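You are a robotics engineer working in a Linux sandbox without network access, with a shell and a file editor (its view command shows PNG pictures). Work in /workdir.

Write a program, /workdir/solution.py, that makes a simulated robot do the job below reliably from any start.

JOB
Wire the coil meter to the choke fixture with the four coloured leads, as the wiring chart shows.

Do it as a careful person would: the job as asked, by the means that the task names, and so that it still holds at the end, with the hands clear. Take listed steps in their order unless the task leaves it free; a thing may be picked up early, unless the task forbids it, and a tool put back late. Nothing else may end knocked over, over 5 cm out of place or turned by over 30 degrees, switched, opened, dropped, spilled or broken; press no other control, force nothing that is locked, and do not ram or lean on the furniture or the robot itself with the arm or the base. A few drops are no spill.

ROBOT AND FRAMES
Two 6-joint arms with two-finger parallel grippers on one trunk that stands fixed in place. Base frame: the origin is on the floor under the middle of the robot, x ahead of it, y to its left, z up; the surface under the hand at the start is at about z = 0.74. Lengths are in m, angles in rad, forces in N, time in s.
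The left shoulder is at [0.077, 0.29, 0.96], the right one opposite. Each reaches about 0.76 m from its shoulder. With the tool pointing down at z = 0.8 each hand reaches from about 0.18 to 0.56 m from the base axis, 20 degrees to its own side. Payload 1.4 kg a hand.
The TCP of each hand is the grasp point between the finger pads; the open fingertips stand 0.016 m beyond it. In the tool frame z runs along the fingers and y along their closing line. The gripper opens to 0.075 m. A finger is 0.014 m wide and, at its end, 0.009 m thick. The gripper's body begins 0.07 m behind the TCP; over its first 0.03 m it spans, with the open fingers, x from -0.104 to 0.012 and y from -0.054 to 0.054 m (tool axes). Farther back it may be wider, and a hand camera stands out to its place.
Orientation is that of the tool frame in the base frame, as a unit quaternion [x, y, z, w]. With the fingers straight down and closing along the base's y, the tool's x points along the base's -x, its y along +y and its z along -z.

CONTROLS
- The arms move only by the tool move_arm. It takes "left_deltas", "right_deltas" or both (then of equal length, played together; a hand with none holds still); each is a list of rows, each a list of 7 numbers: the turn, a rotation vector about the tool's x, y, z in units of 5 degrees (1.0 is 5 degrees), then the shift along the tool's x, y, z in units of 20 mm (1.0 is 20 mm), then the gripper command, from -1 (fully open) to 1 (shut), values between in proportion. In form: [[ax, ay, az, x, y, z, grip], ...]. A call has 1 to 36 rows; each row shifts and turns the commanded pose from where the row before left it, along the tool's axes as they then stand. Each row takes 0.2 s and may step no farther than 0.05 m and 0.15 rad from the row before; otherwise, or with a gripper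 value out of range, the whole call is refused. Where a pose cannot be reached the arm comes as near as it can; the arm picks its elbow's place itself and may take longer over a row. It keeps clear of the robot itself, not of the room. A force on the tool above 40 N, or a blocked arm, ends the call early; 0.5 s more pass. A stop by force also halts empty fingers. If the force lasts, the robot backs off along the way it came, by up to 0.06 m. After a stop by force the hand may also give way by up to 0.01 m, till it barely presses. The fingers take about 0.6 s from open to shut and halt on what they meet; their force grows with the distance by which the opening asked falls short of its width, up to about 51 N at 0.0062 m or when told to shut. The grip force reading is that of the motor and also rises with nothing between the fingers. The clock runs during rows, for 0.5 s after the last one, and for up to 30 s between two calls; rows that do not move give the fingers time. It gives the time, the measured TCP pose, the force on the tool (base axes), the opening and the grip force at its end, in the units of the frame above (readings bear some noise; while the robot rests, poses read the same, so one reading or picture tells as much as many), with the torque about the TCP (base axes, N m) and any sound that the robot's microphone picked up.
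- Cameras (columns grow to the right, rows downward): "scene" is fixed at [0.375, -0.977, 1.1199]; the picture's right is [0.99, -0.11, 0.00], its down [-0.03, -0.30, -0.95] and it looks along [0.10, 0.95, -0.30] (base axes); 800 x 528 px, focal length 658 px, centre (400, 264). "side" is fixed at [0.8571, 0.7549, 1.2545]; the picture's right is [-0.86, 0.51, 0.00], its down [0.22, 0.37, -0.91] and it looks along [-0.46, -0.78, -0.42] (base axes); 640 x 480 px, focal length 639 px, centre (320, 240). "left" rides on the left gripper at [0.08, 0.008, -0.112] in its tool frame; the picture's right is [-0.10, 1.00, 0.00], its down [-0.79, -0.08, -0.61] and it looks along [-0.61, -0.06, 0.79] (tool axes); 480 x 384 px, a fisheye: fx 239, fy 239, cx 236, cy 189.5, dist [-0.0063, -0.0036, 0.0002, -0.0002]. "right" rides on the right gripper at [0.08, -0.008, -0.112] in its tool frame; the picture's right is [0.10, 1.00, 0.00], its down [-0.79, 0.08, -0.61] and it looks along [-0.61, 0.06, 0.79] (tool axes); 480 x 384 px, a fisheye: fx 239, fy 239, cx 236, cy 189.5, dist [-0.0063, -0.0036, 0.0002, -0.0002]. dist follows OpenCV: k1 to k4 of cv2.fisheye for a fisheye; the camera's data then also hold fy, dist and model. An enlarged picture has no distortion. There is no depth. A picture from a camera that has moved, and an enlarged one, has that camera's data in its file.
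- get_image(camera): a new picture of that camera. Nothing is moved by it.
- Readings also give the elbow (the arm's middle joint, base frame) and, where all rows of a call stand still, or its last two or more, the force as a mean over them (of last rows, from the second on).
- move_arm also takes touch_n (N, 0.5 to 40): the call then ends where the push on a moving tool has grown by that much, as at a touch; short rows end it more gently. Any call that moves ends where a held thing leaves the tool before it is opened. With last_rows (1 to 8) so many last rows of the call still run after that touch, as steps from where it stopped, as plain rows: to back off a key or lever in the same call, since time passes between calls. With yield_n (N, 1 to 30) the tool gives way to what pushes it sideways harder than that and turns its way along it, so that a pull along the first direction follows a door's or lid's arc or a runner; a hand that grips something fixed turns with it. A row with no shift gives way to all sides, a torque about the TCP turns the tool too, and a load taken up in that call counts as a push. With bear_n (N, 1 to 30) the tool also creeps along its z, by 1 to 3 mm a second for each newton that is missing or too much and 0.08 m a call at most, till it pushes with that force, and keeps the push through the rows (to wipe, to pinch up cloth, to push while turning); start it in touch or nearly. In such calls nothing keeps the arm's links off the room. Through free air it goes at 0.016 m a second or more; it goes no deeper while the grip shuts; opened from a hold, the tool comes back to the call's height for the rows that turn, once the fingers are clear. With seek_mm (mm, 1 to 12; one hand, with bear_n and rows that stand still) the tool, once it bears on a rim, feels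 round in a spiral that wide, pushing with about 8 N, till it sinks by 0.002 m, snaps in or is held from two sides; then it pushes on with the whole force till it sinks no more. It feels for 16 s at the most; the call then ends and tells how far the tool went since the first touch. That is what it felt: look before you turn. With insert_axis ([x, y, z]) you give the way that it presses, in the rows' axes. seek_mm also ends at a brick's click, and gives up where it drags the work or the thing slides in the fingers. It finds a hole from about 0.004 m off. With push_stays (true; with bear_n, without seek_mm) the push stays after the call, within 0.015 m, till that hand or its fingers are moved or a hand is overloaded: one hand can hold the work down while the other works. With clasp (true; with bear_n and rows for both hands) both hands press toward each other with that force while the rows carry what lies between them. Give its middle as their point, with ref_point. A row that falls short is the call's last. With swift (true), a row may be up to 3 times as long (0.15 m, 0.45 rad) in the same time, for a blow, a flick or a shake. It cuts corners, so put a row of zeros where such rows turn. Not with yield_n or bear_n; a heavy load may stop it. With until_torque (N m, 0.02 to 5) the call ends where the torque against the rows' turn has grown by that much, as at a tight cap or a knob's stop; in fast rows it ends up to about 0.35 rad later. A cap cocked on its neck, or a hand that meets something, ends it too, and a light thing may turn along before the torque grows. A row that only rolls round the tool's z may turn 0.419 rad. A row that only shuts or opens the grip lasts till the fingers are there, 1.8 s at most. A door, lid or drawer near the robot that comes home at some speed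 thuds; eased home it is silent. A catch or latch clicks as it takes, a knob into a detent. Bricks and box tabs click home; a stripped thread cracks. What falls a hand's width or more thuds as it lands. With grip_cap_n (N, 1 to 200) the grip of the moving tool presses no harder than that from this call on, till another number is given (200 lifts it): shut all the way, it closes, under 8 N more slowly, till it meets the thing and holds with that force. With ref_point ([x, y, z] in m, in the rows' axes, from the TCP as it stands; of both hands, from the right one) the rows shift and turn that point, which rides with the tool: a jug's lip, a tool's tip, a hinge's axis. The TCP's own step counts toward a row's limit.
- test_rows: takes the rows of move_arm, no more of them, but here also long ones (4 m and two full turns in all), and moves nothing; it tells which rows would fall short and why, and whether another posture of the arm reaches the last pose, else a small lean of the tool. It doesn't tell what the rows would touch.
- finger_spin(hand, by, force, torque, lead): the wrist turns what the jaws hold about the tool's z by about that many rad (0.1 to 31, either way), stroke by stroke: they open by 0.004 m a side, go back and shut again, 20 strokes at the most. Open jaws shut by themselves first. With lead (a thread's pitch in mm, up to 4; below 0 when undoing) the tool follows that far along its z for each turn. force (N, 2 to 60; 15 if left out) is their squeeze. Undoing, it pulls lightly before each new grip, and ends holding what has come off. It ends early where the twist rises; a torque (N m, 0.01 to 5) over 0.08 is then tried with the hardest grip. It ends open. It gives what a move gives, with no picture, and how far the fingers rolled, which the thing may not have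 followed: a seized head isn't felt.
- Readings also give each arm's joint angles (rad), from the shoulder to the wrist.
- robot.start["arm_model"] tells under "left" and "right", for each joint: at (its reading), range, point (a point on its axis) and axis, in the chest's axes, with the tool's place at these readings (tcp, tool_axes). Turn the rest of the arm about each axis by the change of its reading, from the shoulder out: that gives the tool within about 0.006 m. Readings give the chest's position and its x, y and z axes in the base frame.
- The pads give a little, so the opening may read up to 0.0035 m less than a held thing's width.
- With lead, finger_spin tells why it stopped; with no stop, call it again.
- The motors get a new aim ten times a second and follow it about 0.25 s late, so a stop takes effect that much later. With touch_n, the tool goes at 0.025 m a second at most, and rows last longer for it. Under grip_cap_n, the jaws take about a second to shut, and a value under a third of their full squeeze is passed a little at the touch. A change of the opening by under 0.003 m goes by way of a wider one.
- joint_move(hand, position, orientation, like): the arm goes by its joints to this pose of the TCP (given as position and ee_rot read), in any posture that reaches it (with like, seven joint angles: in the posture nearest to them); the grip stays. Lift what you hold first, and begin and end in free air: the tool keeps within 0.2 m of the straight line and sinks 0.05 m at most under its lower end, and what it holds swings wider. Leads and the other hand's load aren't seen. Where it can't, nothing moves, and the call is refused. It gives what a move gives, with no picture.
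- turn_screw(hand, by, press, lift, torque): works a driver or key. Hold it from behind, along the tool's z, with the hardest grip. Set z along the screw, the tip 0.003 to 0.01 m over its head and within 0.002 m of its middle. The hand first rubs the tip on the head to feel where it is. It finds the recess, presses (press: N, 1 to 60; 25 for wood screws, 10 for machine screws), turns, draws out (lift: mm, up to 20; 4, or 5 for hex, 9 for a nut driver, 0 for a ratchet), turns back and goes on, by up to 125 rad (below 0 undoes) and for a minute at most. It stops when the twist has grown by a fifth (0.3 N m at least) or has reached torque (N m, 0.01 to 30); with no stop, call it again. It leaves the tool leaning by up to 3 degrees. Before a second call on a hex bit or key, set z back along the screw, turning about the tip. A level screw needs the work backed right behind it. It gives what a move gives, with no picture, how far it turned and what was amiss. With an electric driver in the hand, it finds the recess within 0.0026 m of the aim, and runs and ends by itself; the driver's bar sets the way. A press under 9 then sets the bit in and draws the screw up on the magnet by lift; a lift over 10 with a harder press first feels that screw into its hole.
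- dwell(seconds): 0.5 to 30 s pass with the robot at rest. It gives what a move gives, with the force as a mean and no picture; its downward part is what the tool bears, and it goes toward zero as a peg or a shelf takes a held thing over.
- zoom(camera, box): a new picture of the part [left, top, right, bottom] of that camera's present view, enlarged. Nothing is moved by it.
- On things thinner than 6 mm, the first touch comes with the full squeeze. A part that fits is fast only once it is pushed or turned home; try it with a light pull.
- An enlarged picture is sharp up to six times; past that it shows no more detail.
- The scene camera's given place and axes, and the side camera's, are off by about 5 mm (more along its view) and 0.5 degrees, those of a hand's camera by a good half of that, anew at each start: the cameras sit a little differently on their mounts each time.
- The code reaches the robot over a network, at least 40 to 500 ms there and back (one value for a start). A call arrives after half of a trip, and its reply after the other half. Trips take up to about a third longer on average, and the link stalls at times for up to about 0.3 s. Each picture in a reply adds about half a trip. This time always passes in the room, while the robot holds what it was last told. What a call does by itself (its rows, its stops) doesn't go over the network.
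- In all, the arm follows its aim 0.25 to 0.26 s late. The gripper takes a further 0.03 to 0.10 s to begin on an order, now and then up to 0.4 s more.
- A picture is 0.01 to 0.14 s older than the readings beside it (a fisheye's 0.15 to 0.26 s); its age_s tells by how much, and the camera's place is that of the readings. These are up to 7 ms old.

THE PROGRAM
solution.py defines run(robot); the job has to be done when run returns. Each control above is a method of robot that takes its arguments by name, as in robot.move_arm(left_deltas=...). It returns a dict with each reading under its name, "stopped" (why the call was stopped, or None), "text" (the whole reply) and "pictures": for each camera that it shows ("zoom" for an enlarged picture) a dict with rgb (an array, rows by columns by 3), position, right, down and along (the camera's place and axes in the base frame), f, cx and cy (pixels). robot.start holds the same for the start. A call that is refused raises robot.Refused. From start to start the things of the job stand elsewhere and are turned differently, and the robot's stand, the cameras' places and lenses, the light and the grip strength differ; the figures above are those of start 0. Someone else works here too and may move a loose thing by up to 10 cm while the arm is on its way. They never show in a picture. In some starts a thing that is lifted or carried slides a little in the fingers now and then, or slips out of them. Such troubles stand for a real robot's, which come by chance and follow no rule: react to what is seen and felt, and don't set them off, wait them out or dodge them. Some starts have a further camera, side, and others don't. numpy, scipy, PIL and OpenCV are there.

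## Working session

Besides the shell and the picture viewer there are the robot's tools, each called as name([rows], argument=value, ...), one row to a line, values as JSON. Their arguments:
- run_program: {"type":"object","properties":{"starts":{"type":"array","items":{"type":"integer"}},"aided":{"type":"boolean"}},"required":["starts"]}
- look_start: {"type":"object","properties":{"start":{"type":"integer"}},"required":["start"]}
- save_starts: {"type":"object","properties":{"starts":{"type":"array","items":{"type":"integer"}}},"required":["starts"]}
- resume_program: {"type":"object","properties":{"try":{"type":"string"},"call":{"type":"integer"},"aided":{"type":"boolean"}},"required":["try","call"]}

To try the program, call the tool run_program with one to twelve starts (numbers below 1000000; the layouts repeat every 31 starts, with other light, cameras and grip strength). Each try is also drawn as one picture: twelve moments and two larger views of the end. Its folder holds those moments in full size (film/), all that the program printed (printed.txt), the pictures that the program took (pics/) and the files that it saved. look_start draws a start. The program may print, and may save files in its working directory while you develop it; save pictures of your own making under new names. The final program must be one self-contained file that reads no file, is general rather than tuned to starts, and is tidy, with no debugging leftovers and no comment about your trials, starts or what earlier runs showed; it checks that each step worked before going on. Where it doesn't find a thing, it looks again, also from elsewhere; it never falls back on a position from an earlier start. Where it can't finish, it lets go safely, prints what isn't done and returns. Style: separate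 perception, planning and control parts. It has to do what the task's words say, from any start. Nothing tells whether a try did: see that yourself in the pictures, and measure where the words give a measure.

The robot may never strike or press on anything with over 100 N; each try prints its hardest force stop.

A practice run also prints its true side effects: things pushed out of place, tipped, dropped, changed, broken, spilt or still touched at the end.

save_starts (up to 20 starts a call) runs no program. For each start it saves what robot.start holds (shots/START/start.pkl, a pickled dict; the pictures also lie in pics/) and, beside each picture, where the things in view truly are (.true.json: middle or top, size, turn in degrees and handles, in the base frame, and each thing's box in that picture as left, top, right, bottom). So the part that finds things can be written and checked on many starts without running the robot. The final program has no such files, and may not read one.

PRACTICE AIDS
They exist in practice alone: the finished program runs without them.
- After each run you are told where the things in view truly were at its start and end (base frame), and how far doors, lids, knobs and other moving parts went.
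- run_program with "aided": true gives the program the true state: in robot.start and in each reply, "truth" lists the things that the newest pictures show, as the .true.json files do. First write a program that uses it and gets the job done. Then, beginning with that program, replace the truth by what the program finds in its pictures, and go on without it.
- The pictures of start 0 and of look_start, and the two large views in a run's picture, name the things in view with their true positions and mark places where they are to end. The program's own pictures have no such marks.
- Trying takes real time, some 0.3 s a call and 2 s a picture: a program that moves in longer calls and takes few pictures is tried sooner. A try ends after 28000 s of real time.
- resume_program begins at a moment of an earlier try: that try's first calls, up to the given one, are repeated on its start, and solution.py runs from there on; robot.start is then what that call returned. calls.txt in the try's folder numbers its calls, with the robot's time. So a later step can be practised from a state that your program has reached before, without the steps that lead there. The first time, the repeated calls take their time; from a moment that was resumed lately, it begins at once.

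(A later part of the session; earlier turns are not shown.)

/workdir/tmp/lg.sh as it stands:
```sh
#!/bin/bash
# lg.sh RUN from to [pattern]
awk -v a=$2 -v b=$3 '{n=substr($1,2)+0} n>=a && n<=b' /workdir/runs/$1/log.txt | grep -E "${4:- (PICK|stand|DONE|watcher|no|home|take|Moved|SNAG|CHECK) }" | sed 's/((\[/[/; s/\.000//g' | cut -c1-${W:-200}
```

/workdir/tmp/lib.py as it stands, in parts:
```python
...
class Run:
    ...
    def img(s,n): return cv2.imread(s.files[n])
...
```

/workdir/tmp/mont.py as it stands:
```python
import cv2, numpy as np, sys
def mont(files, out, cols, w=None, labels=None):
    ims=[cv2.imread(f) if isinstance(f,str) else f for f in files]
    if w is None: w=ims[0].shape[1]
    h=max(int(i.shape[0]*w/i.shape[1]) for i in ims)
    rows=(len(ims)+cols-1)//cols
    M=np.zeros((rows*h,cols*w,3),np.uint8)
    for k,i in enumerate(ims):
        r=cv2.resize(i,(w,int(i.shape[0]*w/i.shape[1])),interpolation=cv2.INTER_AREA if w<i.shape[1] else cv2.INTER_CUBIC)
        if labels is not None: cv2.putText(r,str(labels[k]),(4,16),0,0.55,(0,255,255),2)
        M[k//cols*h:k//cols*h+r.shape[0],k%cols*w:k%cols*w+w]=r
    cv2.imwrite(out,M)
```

```bash
cd /workdir; cat src/p75_handling.py src/p80_job.py src/p90_dev.py; cat tmp/lib.py tmp/m.py
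```

```text
# ======================================================================
# Control: taking and laying down
# ======================================================================

class Handling:
    """One hand's work with the loose plugs of one lead."""

    def __init__(self, cell, hand, colour):
        self.cell, self.hand, self.colour = cell, hand, colour
        self.held = None

    def take(self, track, grip):
        """Grip a lying plug; False if that failed."""
        cell, hand, plug = self.cell, self.hand, levelled(track.pose)
        cell.forget(self.colour, track)
        room = cell.room(self.colour)
        hand.opening = next((opening for opening in (0.03, 0.024)
                             if not room.cables_at(plug, 0.012, 0.02, opening / 2 + 0.006)
                             and room.clearance(grip_pose(plug, grip), opening, room.lying) > 0.003), 0.019)
        cell.travel(hand, grip_pose(plug, grip, 0.04))
        return self.close_on(widened(track, [0.001, 0.005, 0.005], [0.12, 0.05]), grip, False)

    def close_on(self, track, grip, resting):
        """Set the open fingers down round a plug, guided by the camera, and shut them."""
        hand, room = self.hand, self.cell.room(self.colour)
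        for _ in range(7):
            seen = sight_plug(hand.look(track.pose.p, 0.075), self.colour, track, hand.fingers)
            if seen is None or not can_take(hand, room, levelled(seen.pose), grip, -0.002):
                break
            track, plug, pose = seen, levelled(seen.pose), hand.pose
            goal = grip_pose(plug, grip)
            above, aside, along = np.abs(plug.local(pose.p) - plug.local(goal.p))
            askew = pose.gap(goal)[1]
            note("take", resting, along * 1e3, aside * 1e3, above * 1e3, askew * 57.3, plug.p, truth(self.colour))  # DEV
            play = hand.opening / 2 - PLUG_RADIUS
            astride = resting and aside < play + 0.001
            if astride and aside < 0.003 and along < 0.003 and askew < 0.2:
                hand.set_opening(0)
                if hand.holds_plug:
                    self.held = squared(pose.inverse() @ plug)
                    return True
                hand.set_opening(PASSING_OPENING)
                break
            if astride:
                hand.glide(goal.shifted(0.003 * UP))
            if astride or (not resting and aside < 0.7 * play and askew < 0.08 and above < 0.025):
                resting = hand.touch_down(goal)
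                rise = hand.pose.p[2] - goal.p[2]
                if rise > 0.008:
                    break
                track, resting = track._replace(pose=track.pose.shifted(resting * rise * UP)), True
            else:
                resting = False
                hand.glide(goal.shifted(0.016 * UP))
            track = widened(track, [0.0003, 0.002, 0.003], [0.08, 0.05])
        self.cell.remember(self.colour, [track])
        hand.glide(hand.pose.shifted(0.03 * UP))
        return False

    def set_down(self, spot, grip):
        """Bring the held plug down on a spot, still holding it; False if it did not get there."""
        cell, hand = self.cell, self.hand
        tool = grip_pose(spot, grip)
        if not hand.holds_plug or not cell.carry(hand, *run_in(hand, cell.room(), tool, spot.R[:, 2])):
            return False
        hand.touch_down(tool)
        return hand.holds_plug

    def let_go(self):
        hand = self.hand
        self.cell.remember(self.colour, [expected(lying_plug([*hand.pose.p[:2], BENCH], np.pi), [0.01] * 3, [1, 1])])
        hand.set_opening(PASSING_OPENING)
        hand.glide(hand.pose.shifted(0.03 * UP))

    def regrip(self, grip):
        """Change to the plugging grip on a plug just set down, keeping it between the fingers."""
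        hand = self.hand
        hand.set_opening(CAGE_OPENING)
        hand.touch_down(hand.pose)
        plug = levelled(hand.pose @ held_pose(grip))
        hand.send(hand.aims([hand.nearest(grip_pose(plug, Grip(tilt, False), -0.001))
                             for tilt in np.linspace(grip.tilt, PLUGGING_GRIP.tilt, 8)]), pace=0.5)
        return self.close_on(expected(plug, [0.001, 0.002, 0.006], [0.1, 0.15]), PLUGGING_GRIP, True)


# ======================================================================
# Control: plugging in
# ======================================================================

class Plugging:
    """One hand's work at one socket, with the other hand's camera watching from the side."""

    def __init__(self, cell, hand, colour, kind):
        self.cell, self.hand, self.colour, self.kind = cell, hand, colour, kind
        self.watcher = next(other for other in cell.hands if other is not hand)
        self.azimuth = self.held = self.socket = self.watching_poses = None

    def aim_for(self, held):
        """Choose the direction from which to plug in with this grip; False if there is none."""
        cell = self.cell
        self.held, self.socket = held, cell.socket(self.colour, self.kind)
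        self.azimuth = plugging_azimuth(self.hand, cell.room(self.colour, self.kind),
                                        cell.estimate.box(self.kind), self.socket, held)
        return self.azimuth is not None

    def tool_over(self, height):
        """The tool's pose that has the pin's tip this high over the socket."""
        return upright_plug(self.socket, self.azimuth, PIN_LENGTH + height) @ self.held.inverse()

    def look(self, by_labels=False):
        """The hand's own close view of the socket, and the box in it (None if it is not there)."""
        cell, kind = self.cell, self.kind
        box = cell.estimate.box(kind)
        plate = cell.socket(self.colour, kind) + box.R @ [BOX_FRONT, 0, -kind.plate]
        view, box = cell.view_of_box(self.hand, kind, 0.42 * (plate + self.hand.pose.p) + 0.16 * box.p,
                                     0.15, by_labels)
        if box is not None:
            self.socket = cell.socket(self.colour, kind, box)
        return view, box

    def watch(self):
        """The watching hand's close view of the socket, placed in the box's frame; or None."""
        view, box = self.cell.view_of_box(self.watcher, self.kind, self.socket + 0.015 * UP, 0.17, False)
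        return box and view.placed(box.inverse() @ view.pose)

    def move_watcher(self):
        pose = next(self.watching_poses, None)
        note("watcher", pose and pose.p)  # DEV
        return pose is not None and self.cell.cross(self.watcher, pose)

    def measure_held(self, by_labels):
        """Find where the plug is in the hand, by both cameras; False if the socket is not seen."""
        hand, side_view = self.hand, self.watch()
        view, box = self.look(by_labels)
        if box is None:
            return False
        fingers = Fingers(Pose(np.zeros(3)), hand.width)
        track = side_view and sight_plug(side_view.placed(hand.pose.inverse() @ box @ side_view.pose), self.colour,
                                         expected(self.held, [0.004, 0.0006, 0.004], [0.015, 0.25]), fingers, 0.5)
        if track is None and self.move_watcher():
            return self.measure_held(False)
        track = track or expected(self.held, [0.0003, 0.0006, 0.003], [0.015, 0.01])
        track = sight_plug(view.placed(hand.mount), self.colour, track, fingers, 0.45) or track
        self.held = track.pose
        return True

    def stand(self):
        """Push the held plug into the socket until it stands there; False if that failed."""
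        hand, room = self.hand, self.cell.room(self.colour, self.kind)
        self.watching_poses = itertools.islice(self.watcher.watching_poses(room, self.socket, self.azimuth), 0, 9, 3)
        self.move_watcher()
        misses, pressed = 0, False
        for step in range(16):
            if not hand.holds_plug or not self.measure_held(step == 0):
                return False
            plug = hand.pose @ self.held
            tip = tip_of(plug)
            height, miss = tip[2] - self.socket[2], np.linalg.norm((tip - self.socket)[:2])
            lean = angle_between(plug.R[:, 2], -UP)
            note("stand", self.colour, self.kind.name, "tip", (tip - self.socket) @ rotation(self.azimuth * UP) * 1e3, "lean", plug.R[:, 2] @ rotation(self.azimuth * UP) * 57.3, "held", held_pose(PLUGGING_GRIP).local(self.held.p) * 1e3, rotation_vector(held_pose(PLUGGING_GRIP).R.T @ self.held.R) * 57.3, truth(self.colour))  # DEV
            if height < -0.007:
                return True
            if pressed and height > -0.003:
                misses, pressed = misses + 1, False
                hand.glide(hand.pose.shifted(0.005 * UP))
                if misses == 3:
                    return False
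            elif height < -0.003 or (height < 0.006 and miss < 0.0012 and lean < 0.06):
                depth = height + PIN_LENGTH - FIRST_STOP
                stages = [(height + 0.002, 0), (height + 0.005, 1.5), (depth, 3.5), (depth + 0.002, STAND_FORCE)]
                hand.press(tip, [stage for stage in stages if stage[0] > 0], depth)
                pressed = True
            elif can_press(hand, room, self.tool_over(FIRST_STOP - PIN_LENGTH), self.socket, STAND_FORCE) \
                    or self.aim_for(self.held):
                hand.glide(self.tool_over(0.012 if height > 0.025 else 0.003))
            else:
                return False
        return False

    def press_home(self):
        """Grip the standing plug steeply and press it until it snaps in."""
        hand, room = self.hand, self.cell.room(self.colour, self.kind)
        forces = iter((HOME_FORCE, 1.3 * HOME_FORCE, 1.6 * HOME_FORCE))
        gap, moves = FIRST_STOP, 0
        while moves < 8:
            goal = homing_pose(hand, room, self.socket, self.azimuth)
            if goal is None:
                break
            miss = goal.local(hand.pose.p)
            note("home", self.colour, self.kind.name, gap * 1e3, miss * 1e3, truth(self.colour))  # DEV
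            if moves == 0 or abs(miss[1]) > 0.0015 or np.linalg.norm(miss) > 0.004:
                hand.glide(goal)
                moves += 1
            else:
                force = next(forces, None)
                if force is None:
                    break
                hand.set_opening(0)
                if hand.holds_plug:
                    hand.press(self.socket, [(0.5 * gap, 0.5 * force), (gap, force)], gap)
                hand.set_opening(PASSING_OPENING)
            view, box = self.look()
            gap = box and standing_gap(view, self.colour, self.socket, hand.fingers)
            if gap is None or gap < SEATED_GAP:
                break
        hand.glide(hand.pose.shifted(0.015 * UP - 0.035 * bearing(self.azimuth)))
        note("DONE", self.colour, self.kind.name, gap and gap * 1e3, truth(self.colour))  # DEV
        self.cell.standing[self.colour, self.kind] = FIRST_STOP if gap is None else gap


# ======================================================================
# Control: the job
# ======================================================================

class Job:
    """The steps of the job."""

    def __init__(self, cell):
        self.cell = cell
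        self.failed = []
        self.middle = np.mean([cell.estimate.box(kind).p[1] for kind in KINDS])
        self.homes = {colour: np.mean([track.pose.p[1] for track in cell.lying[colour]] or [self.middle])
                      for colour in COLOURS}

    def boxes_for(self, colour):
        """The boxes, the one nearer to where a lead first lay first."""
        return sorted(KINDS, key=lambda kind: abs(self.cell.estimate.box(kind).p[1] - self.homes[colour]))

    def ends(self):
        """The ends to plug in, those of the outer leads first."""
        colours = sorted(COLOURS, key=lambda colour: -abs(self.homes[colour] - self.middle))
        return [(colour, kind) for colour in colours for kind in self.boxes_for(colour)]

    def undone(self):
        return [end for end in self.ends() if self.cell.standing.get(end, 1) > SEATED_GAP]

    def untried(self, picks):
        """The first of some picks that has not failed before; or None."""
        return next((pick for pick in picks if not any(
            (pick.arm, pick.grip) == (old.arm, old.grip)
            and np.linalg.norm(pick.track.pose.p - old.track.pose.p) < 0.012 for old in self.failed)), None)

    def choose(self, colour, kind):
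        """Look for a lead's loose plugs, and choose how to get one to its socket on a box."""
        cell, tracks = self.cell, self.cell.locate_plugs(colour)
        room, box, socket = cell.room(colour), cell.estimate.box(kind), cell.socket(colour, kind)
        pluggers = [hand for hand in cell.hands if plugging_azimuth(hand, room, box, socket) is not None]
        return self.untried(possible_picks(cell.hands, pluggers, room, tracks, socket,
                                           cell.mate(colour, kind), cell.bench))

    def draw_out(self, colour, kind):
        """Free a lead that is caught under a box, by its plug nearer to the middle."""
        cell, culprit = self.cell, self.boxes_for(colour)[0]
        hand = cell.hands[0 if self.homes[colour] > self.middle else 1]
        tracks = sorted(cell.locate_plugs(colour), key=lambda track: abs(track.pose.p[1] - self.middle))
        room, mate = cell.room(colour), cell.mate(colour, kind)
        goal = drawing_pose(hand, room, cell.estimate.box(culprit), mate)
        pick = self.untried(Pick(hand, track, grip, None, False) for track in tracks for grip in DRAWING_GRIPS
                            if can_take(hand, room, levelled(track.pose), grip, 0.002))
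        note("DRAW", colour, goal and goal.p, pick and (pick.track.pose.p, pick.grip))  # DEV
        if goal is None or pick is None:
            return
        handling = Handling(cell, hand, colour)
        if not handling.take(pick.track, pick.grip):
            self.failed.append(pick)
            return
        lifted = hand.pose.shifted(0.04 * UP)
        hand.tug(hand.line(hand.pose, lifted) + hand.line(lifted, goal))
        spots = laying_spots(room, lying_plug(hand.pose.p * [1, 1, 0] + BENCH * UP, np.pi),
                             cell.socket(colour, kind), mate, cell.bench)
        spot = next((spot for spot in spots if all(can_take(hand, room, spot, grip, 0.015)
                                                   for grip in (pick.grip, PLUGGING_GRIP))), pick.track.pose)
        if hand.holds_plug:
            tool = grip_pose(levelled(spot), pick.grip)
            hand.follow(hand.line(hand.pose, tool.shifted(0.03 * UP)), 0.6)
            hand.touch_down(tool)
        handling.let_go()
        cell.locate_box(culprit, [hand])

    def plug_in(self, handling, kind):
        """Plug in a plug held with the plugging grip, or else put it back."""
        cell, hand, colour = self.cell, handling.hand, handling.colour
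        plugging, origin = Plugging(cell, hand, colour, kind), levelled(hand.pose @ handling.held)
        if not (plugging.aim_for(handling.held) and cell.carry(hand, plugging.tool_over(0.035))):
            handling.let_go()
        elif plugging.stand():
            hand.set_opening(PASSING_OPENING)
            plugging.press_home()
        else:
            hand.glide(hand.pose.shifted(0.03 * UP))
            handling.set_down(origin, PLUGGING_GRIP)
            handling.let_go()
            cell.locate_box(kind, [hand])

    def connect(self, colour, kind):
        """Bring a loose end of a lead into its socket on a box."""
        cell = self.cell
        for _ in range(8):
            pick = None if (colour, kind) in cell.standing else self.choose(colour, kind)
            if pick is None:
                note("NOPICK", colour, kind.name, truth(colour)) if (colour, kind) not in cell.standing else 0  # DEV
                return
            note("PICK", colour, kind.name, pick.arm.side, pick.track.pose.p, pick.grip, pick.regrip, pick.spot and (pick.spot.p, heading(pick.spot.R[:, 2]) * 57.3), truth(colour))  # DEV
            hand, handling = pick.arm, Handling(cell, pick.arm, colour)
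            hand.snagged = False
            if not handling.take(pick.track, pick.grip):
                self.failed.append(pick)
            elif pick.spot is not None and not (handling.set_down(pick.spot, pick.grip) and pick.regrip):
                handling.let_go()
            elif pick.spot is None or handling.regrip(pick.grip):
                self.plug_in(handling, kind)
            if hand.snagged:
                self.draw_out(colour, kind)

    def press_again(self, colour, kind):
        """Go back to a plug that stands in its socket but is not home."""
        cell = self.cell
        for hand in cell.hands_near(cell.socket(colour, kind)):
            plugging = Plugging(cell, hand, colour, kind)
            if plugging.aim_for(held_pose(PLUGGING_GRIP)):
                hand.opening = PASSING_OPENING
                cell.travel(hand, plugging.tool_over(0.01).shifted(-0.03 * bearing(plugging.azimuth)))
                if plugging.look(by_labels=True)[1] is not None:
                    return plugging.press_home()

    def work(self):
        """Plug everything in and inspect it, and go over what is amiss again."""
        for _ in range(4):
            for end in self.undone():
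                if end in self.cell.standing:
                    self.press_again(*end)
                else:
                    self.connect(*end)
            for kind in KINDS:
                self.cell.inspect(kind)
            if not self.undone():
                return


def run(robot):
    robot = Recorder(robot)  # DEV
    cell, job = Cell(robot), None
    try:
        cell.survey()
        raise CannotFinish('survey only')  # DEV
        job = Job(cell)
        job.work()
    except (CannotFinish, robot.Refused) as trouble:
        print("Stopped early:", trouble)
    for hand in cell.hands:
        if hand.opening == 0:
            hand.set_opening(PASSING_OPENING)
        if hand in cell.unparked:
            cell.park(hand)
    if job is None:
        print("Not done: no lead is plugged in.")
    for colour, kind in job.undone() if job else ():
        print(f"Not done: the {colour} lead is not home in socket "
              f"{kind.sockets[cell.wiring[colour][kind]]} of the {kind.name}.")
    print("cpu", int(time.process_time()))  # DEV


import time, pickle, sys
np.set_printoptions(precision=3, suppress=True, linewidth=250)
LIMIT = 620
DEVSTATE = {"calls": 0, "truth": [], "log": None, "clock": 0}


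def _short(x):
    if isinstance(x, (float, np.floating)):
        return f"{x:.3f}" if abs(x) < 2 else f"{x:.1f}"
    if isinstance(x, np.ndarray):
        return "[" + " ".join(f"{v:.3f}" if np.abs(x).max() < 1.3 else f"{v:.1f}" for v in x.ravel()) + "]"
    if isinstance(x, (list, tuple)):
        return "(" + " ".join(map(_short, x)) + ")"
    return str(x)


def note(*a):
    if DEVSTATE["log"] is None:
        DEVSTATE["log"] = open("log.txt", "w")
    print(f"#{DEVSTATE['calls']} {DEVSTATE['clock']:.0f}s", *map(_short, a), file=DEVSTATE["log"], flush=True)


def odd(reply):
    return [l for l in reply["text"].split("\n") if not l.startswith(("left_", "right_", "chest", "clock", "left joints", "right joints", "truth"))] or ""


def truth(colour):
    return [(np.array(t["centre"]), t.get("yaw"), t.get("tilt")) for t in DEVSTATE["truth"] if t["name"] == colour + " plug"]


def record(hand, view):
    with open("views.pkl", "ab") as f:
        pickle.dump(dict(call=DEVSTATE["calls"], side=hand.side, p=view.pose.p, R=view.pose.R, reading=hand.reading, state=hand.estimate.state.copy(),
                         mount=(hand.mount.p, hand.mount.R), width=hand.width, truth=DEVSTATE["truth"]), f)


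class Recorder:
    def __init__(self, robot):
        self._robot, self.start, self.Refused = robot, robot.start, robot.Refused

    def __getattr__(self, name):
        def call(**kw):
            reply = getattr(self._robot, name)(**kw)
            DEVSTATE["calls"] += 1
            if DEVSTATE["calls"] == LIMIT:
                raise CannotFinish("dev limit")
            DEVSTATE["clock"] = reply.get("clock", DEVSTATE["clock"])
            if reply.get("pictures") and "truth" in reply:
                DEVSTATE["truth"] = reply["truth"]
            return reply
        return call
import sys,pickle,json,time,glob,os
sys.path.insert(0,'/workdir/tmp')
exec(''.join(open(f).read() for f in sorted(glob.glob('/workdir/src/p[0-8]*.py'))))
np.set_printoptions(precision=3,suppress=True,linewidth=200)
from mont import mont
def start(st): return pickle.load(open(f'/workdir/shots/{st}/start.pkl','rb'))
def things(st):
    T={}
    for f in glob.glob(f'/workdir/shots/{st}/pics/*.true.json'):
        for t in json.load(open(f))['things']: T[(t['name'],tuple(t['centre']))]=t
    return list(T.values())
def true_box(T,kind):
    m=[t for t in T if kind.name in t['name']]
    if not m: return None
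    m=m[0]; az=np.radians(m['yaw']+90); c=np.array(m['centre'])-0.035*bearing(az); c[2]=kind.top
    return Pose(c,rotation(az*UP))
def dots(v,px,col=(255,0,255),im=None,k=1):
    if im is None: im=cv2.resize(v.rgb.clip(0,255).astype(np.uint8)[:,:,::-1].copy(),None,fx=k,fy=k,interpolation=cv2.INTER_CUBIC)
    for p in (np.asarray(px).reshape(-1,2)+.5)*k-.5:
        if np.abs(p).max()<1e4: cv2.circle(im,tuple(np.round(p*16).astype(int).tolist()),14,col,-1,cv2.LINE_AA,4)
    return im
def note(*a): print(*[round(x,3) if isinstance(x,float) else x for x in a])
class Run:
    def __init__(s,name):
        s.dir=glob.glob(f'/workdir/runs/*{name}')[0] if not os.path.isdir(f'/workdir/runs/{name}') else f'/workdir/runs/{name}'
        calls=[int(l.split()[0]) for l in open(s.dir+'/calls.txt') if l.split()[-1] in ('zoom','get_image')]
        files=sorted([f for f in glob.glob(s.dir+'/pics/*.png') if not os.path.basename(f).startswith('000')],key=lambda f:int(os.path.basename(f).split('_')[0]))
        s.files=dict(zip(calls,files)); s.rec={}
        with open(s.dir+'/views.pkl','rb') as f:
            while True:
                try: r=pickle.load(f)
                except EOFError: break
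                s.rec[r['call']]=r
        s.log=open(s.dir+'/log.txt').read().split('\n')
    def img(s,n): return cv2.imread(s.files[n])
    def view(s,n):
        d=json.load(open(s.files[n][:-4]+'.json')); d['rgb']=s.img(n)[:,:,::-1]
        v=View(d)
        if n in s.rec: v.pose=Pose(s.rec[n]['p'],s.rec[n]['R'])
        return v
    def tool(s,n): r=s.rec[n]; return Pose(r['p'],r['R'])@Pose(*r['mount']).inverse()
    def show(s,ns,out='a.png',cols=4,scale=1.0):
        T=[]
        for n in ns:
            n=min((k for k in s.files if k>=n),default=max(s.files)); im=s.img(n); cv2.putText(im,str(n),(5,25),0,.9,(255,0,255),2); T.append(cv2.resize(im,None,fx=scale,fy=scale,interpolation=cv2.INTER_AREA))
        mont(T,'/workdir/tmp/'+out,cols)
from lib import *
T=[]
a=sys.argv[1:]; sc=.8
if '.' in a[-1]: sc=float(a.pop())
for x in a:
    if ':' in x: name,x=x.split(':'); R=Run(name if '_' in name else name.replace('s','_start'))
    n=min((k for k in R.files if k>=int(x)),default=max(R.files)); im=R.img(n); cv2.putText(im,f'{name} {n}',(5,25),0,.8,(255,0,255),2); T.append(cv2.resize(im,None,fx=sc,fy=sc,interpolation=cv2.INTER_AREA))
mont(T,'/workdir/tmp/a.png',4 if sc>.7 else 6 if sc<.6 else 5)
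```

```bash
cd /workdir/tmp; W=150 ./lg.sh 018_start1 0 100 " (noticed|far|go_to_see) " ; cat > t32.py <<'E'
from lib import *
T=[]
for s in map(int,sys.argv[2:]):
    R=Run(f'018_start{s}')
    ns=[int(l.split()[0][1:]) for l in R.log if ' far ' in l]
    ks=sorted(R.files)
    for n in ns:
        i=ks.index(n)
        for k in ks[i-2:i+1]:
            if sys.argv[1]=='n' and k!=ks[i-2]: continue
            im=R.img(k); im=cv2.resize(im,(480,int(480*im.shape[0]/im.shape[1])),interpolation=cv2.INTER_AREA); cv2.putText(im,f'{s} {k}',(5,25),0,.8,(255,0,255),2); T.append(im)
mont(T,'a.png',3 if sys.argv[1]!='n' else 4)
E
python t32.py a 1 4
```

```text
#6 0s go_to_see left [0.390 -0.164 0.774] [0.344 -0.140 0.879]
#9 10s go_to_see left [0.454 0.061 0.788] [0.404 0.075 0.893]
#11 14s go_to_see left [0.341 0.330 0.740] [0.282 0.327 0.945]
#13 18s noticed yellow [0.435 0.417 0.746] 168.8) ([0.426 0.374 0.746] 168.8))
#13 18s noticed blue [0.437 0.256 0.747] 150.4) ([0.415 0.218 0.746] 150.0))
#13 18s go_to_see left [0.481 0.270 0.740] [0.319 0.275 0.959]
#16 21s far left [0.481 0.270 0.740]
#16 21s go_to_see right [0.454 0.062 0.788] [0.406 0.043 0.893]
#19 29s go_to_see right [0.383 -0.169 0.774] [0.333 -0.179 0.879]
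#21 32s go_to_see right [0.341 -0.430 0.740] [0.283 -0.418 0.945]
#23 36s noticed red [0.378 -0.317 0.745] -167.1) ([0.388 -0.361 0.746] -167.0))
#23 36s noticed green [0.294 -0.492 0.746] 176.8) ([0.296 -0.449 0.746] 177.4))
#23 36s go_to_see right [0.481 -0.370 0.740] [0.319 -0.357 0.959]
#26 39s far right [0.481 -0.370 0.740]
```

View /workdir/tmp/a.png

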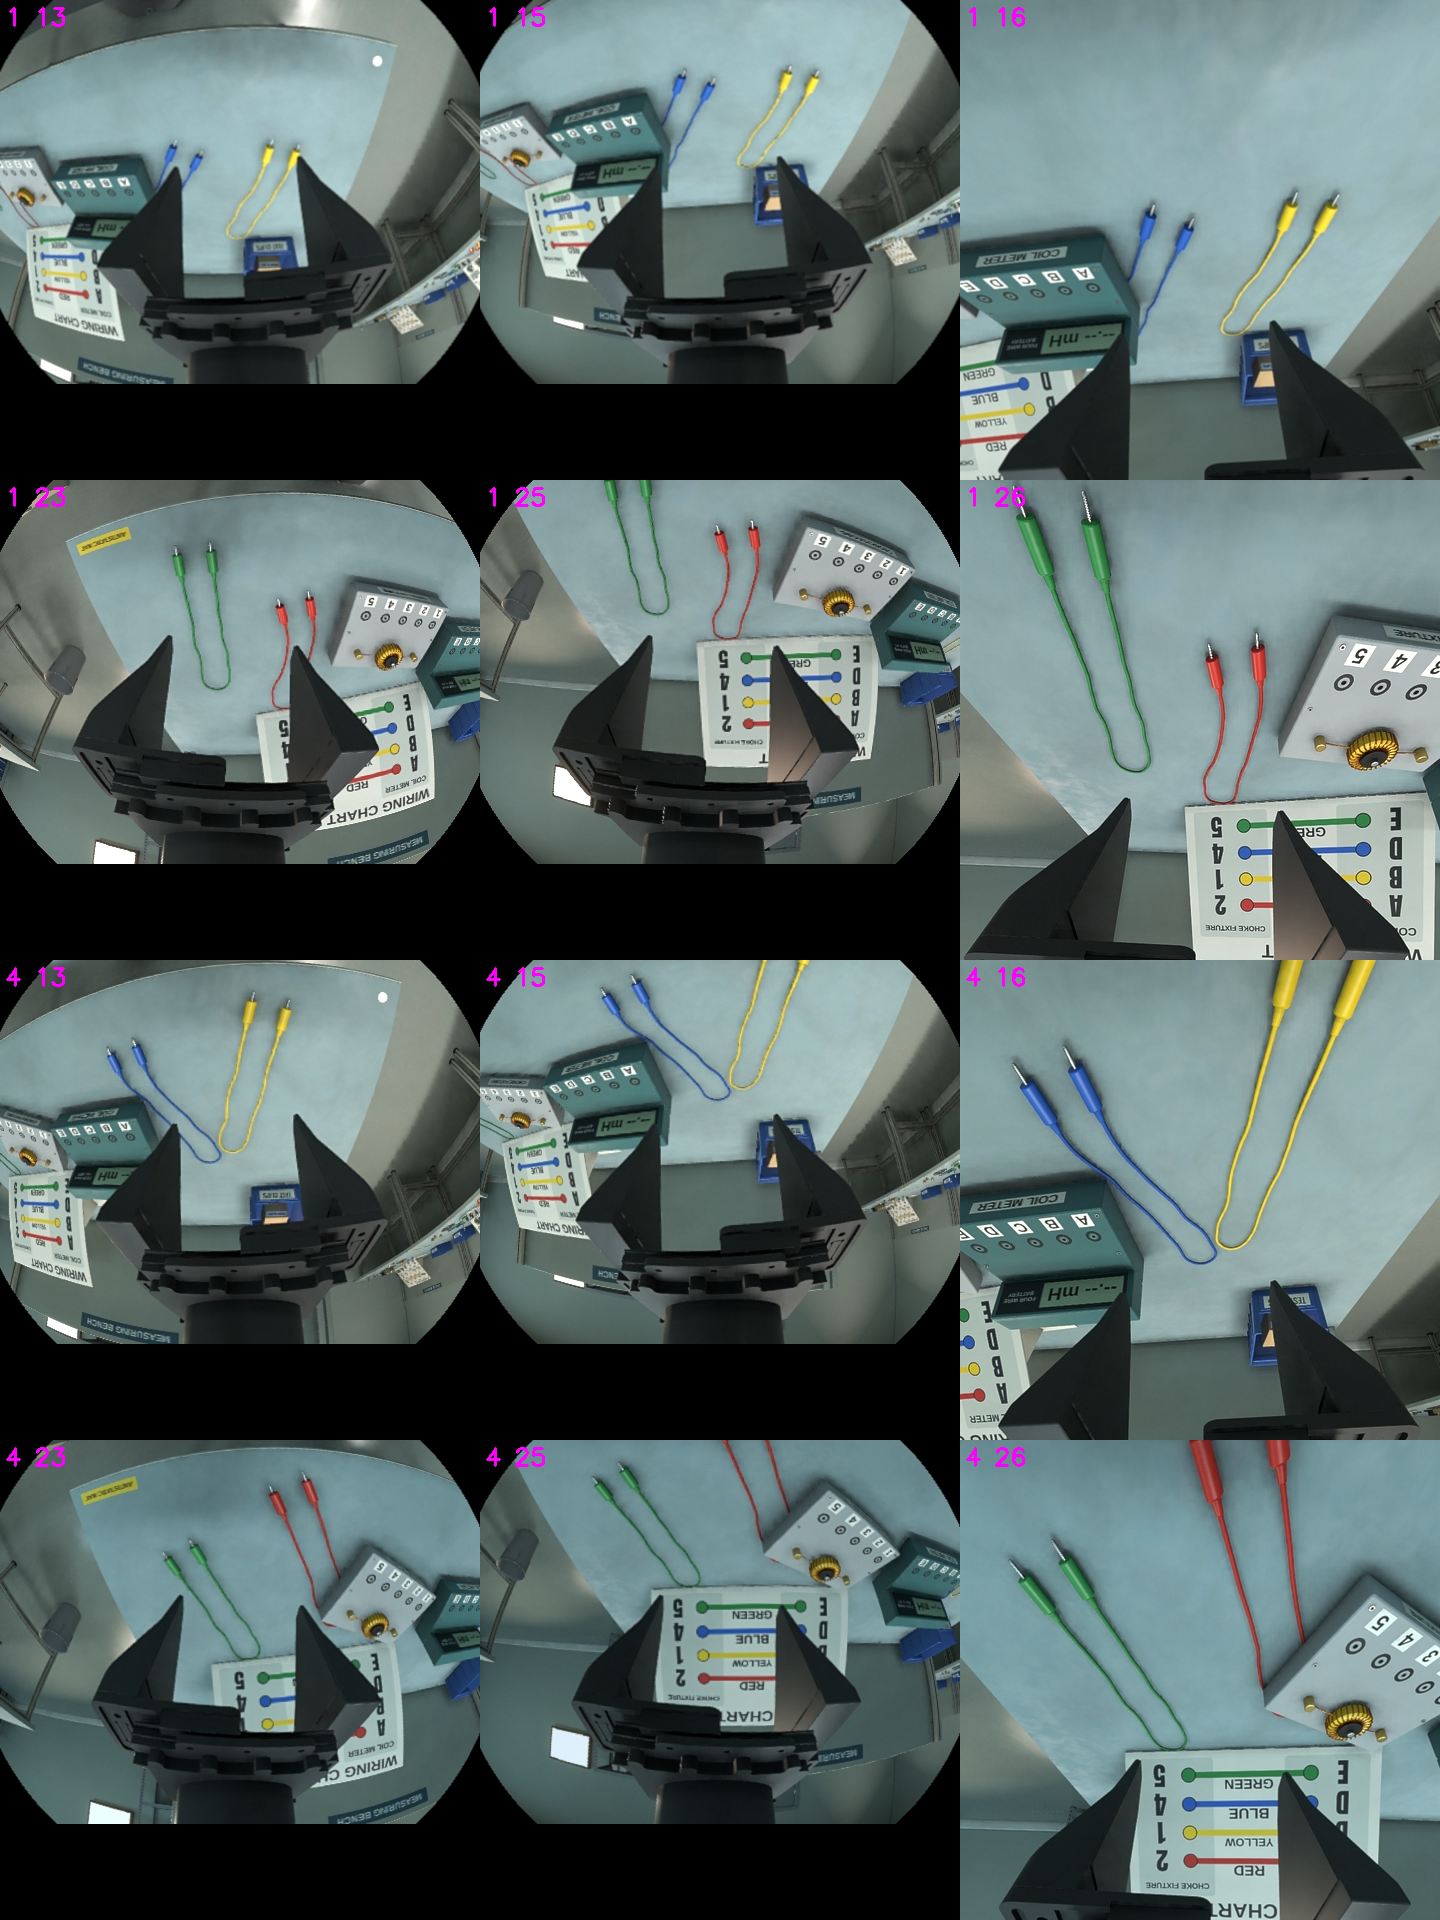

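```bash
cd /workdir/tmp; cat > t32.py <<'E'
from lib import *
T=[]
for s in map(int,sys.argv[2:]):
    R=Run(f'018_start{s}')
    ns=[int(l.split()[0][1:]) for l in R.log if ' far ' in l]
    ks=sorted(R.files)
    for n in ns:
        i=ks.index(n)
        k=ks[i-int(sys.argv[1])]
        im=R.img(k)[:260] if sys.argv[1]!='0' else cv2.resize(R.img(k),(480,480)); cv2.putText(im,f'{s} {k}',(5,25),0,.8,(255,0,255),2); T.append(im)
H=[np.hstack(T[i:i+4]) for i in range(0,len(T),4)]
cv2.imwrite('a.png',np.vstack(H))
E
python t32.py 1 0 3 6 7 9 11 14 15 18 20
```

```text
(no output)
```

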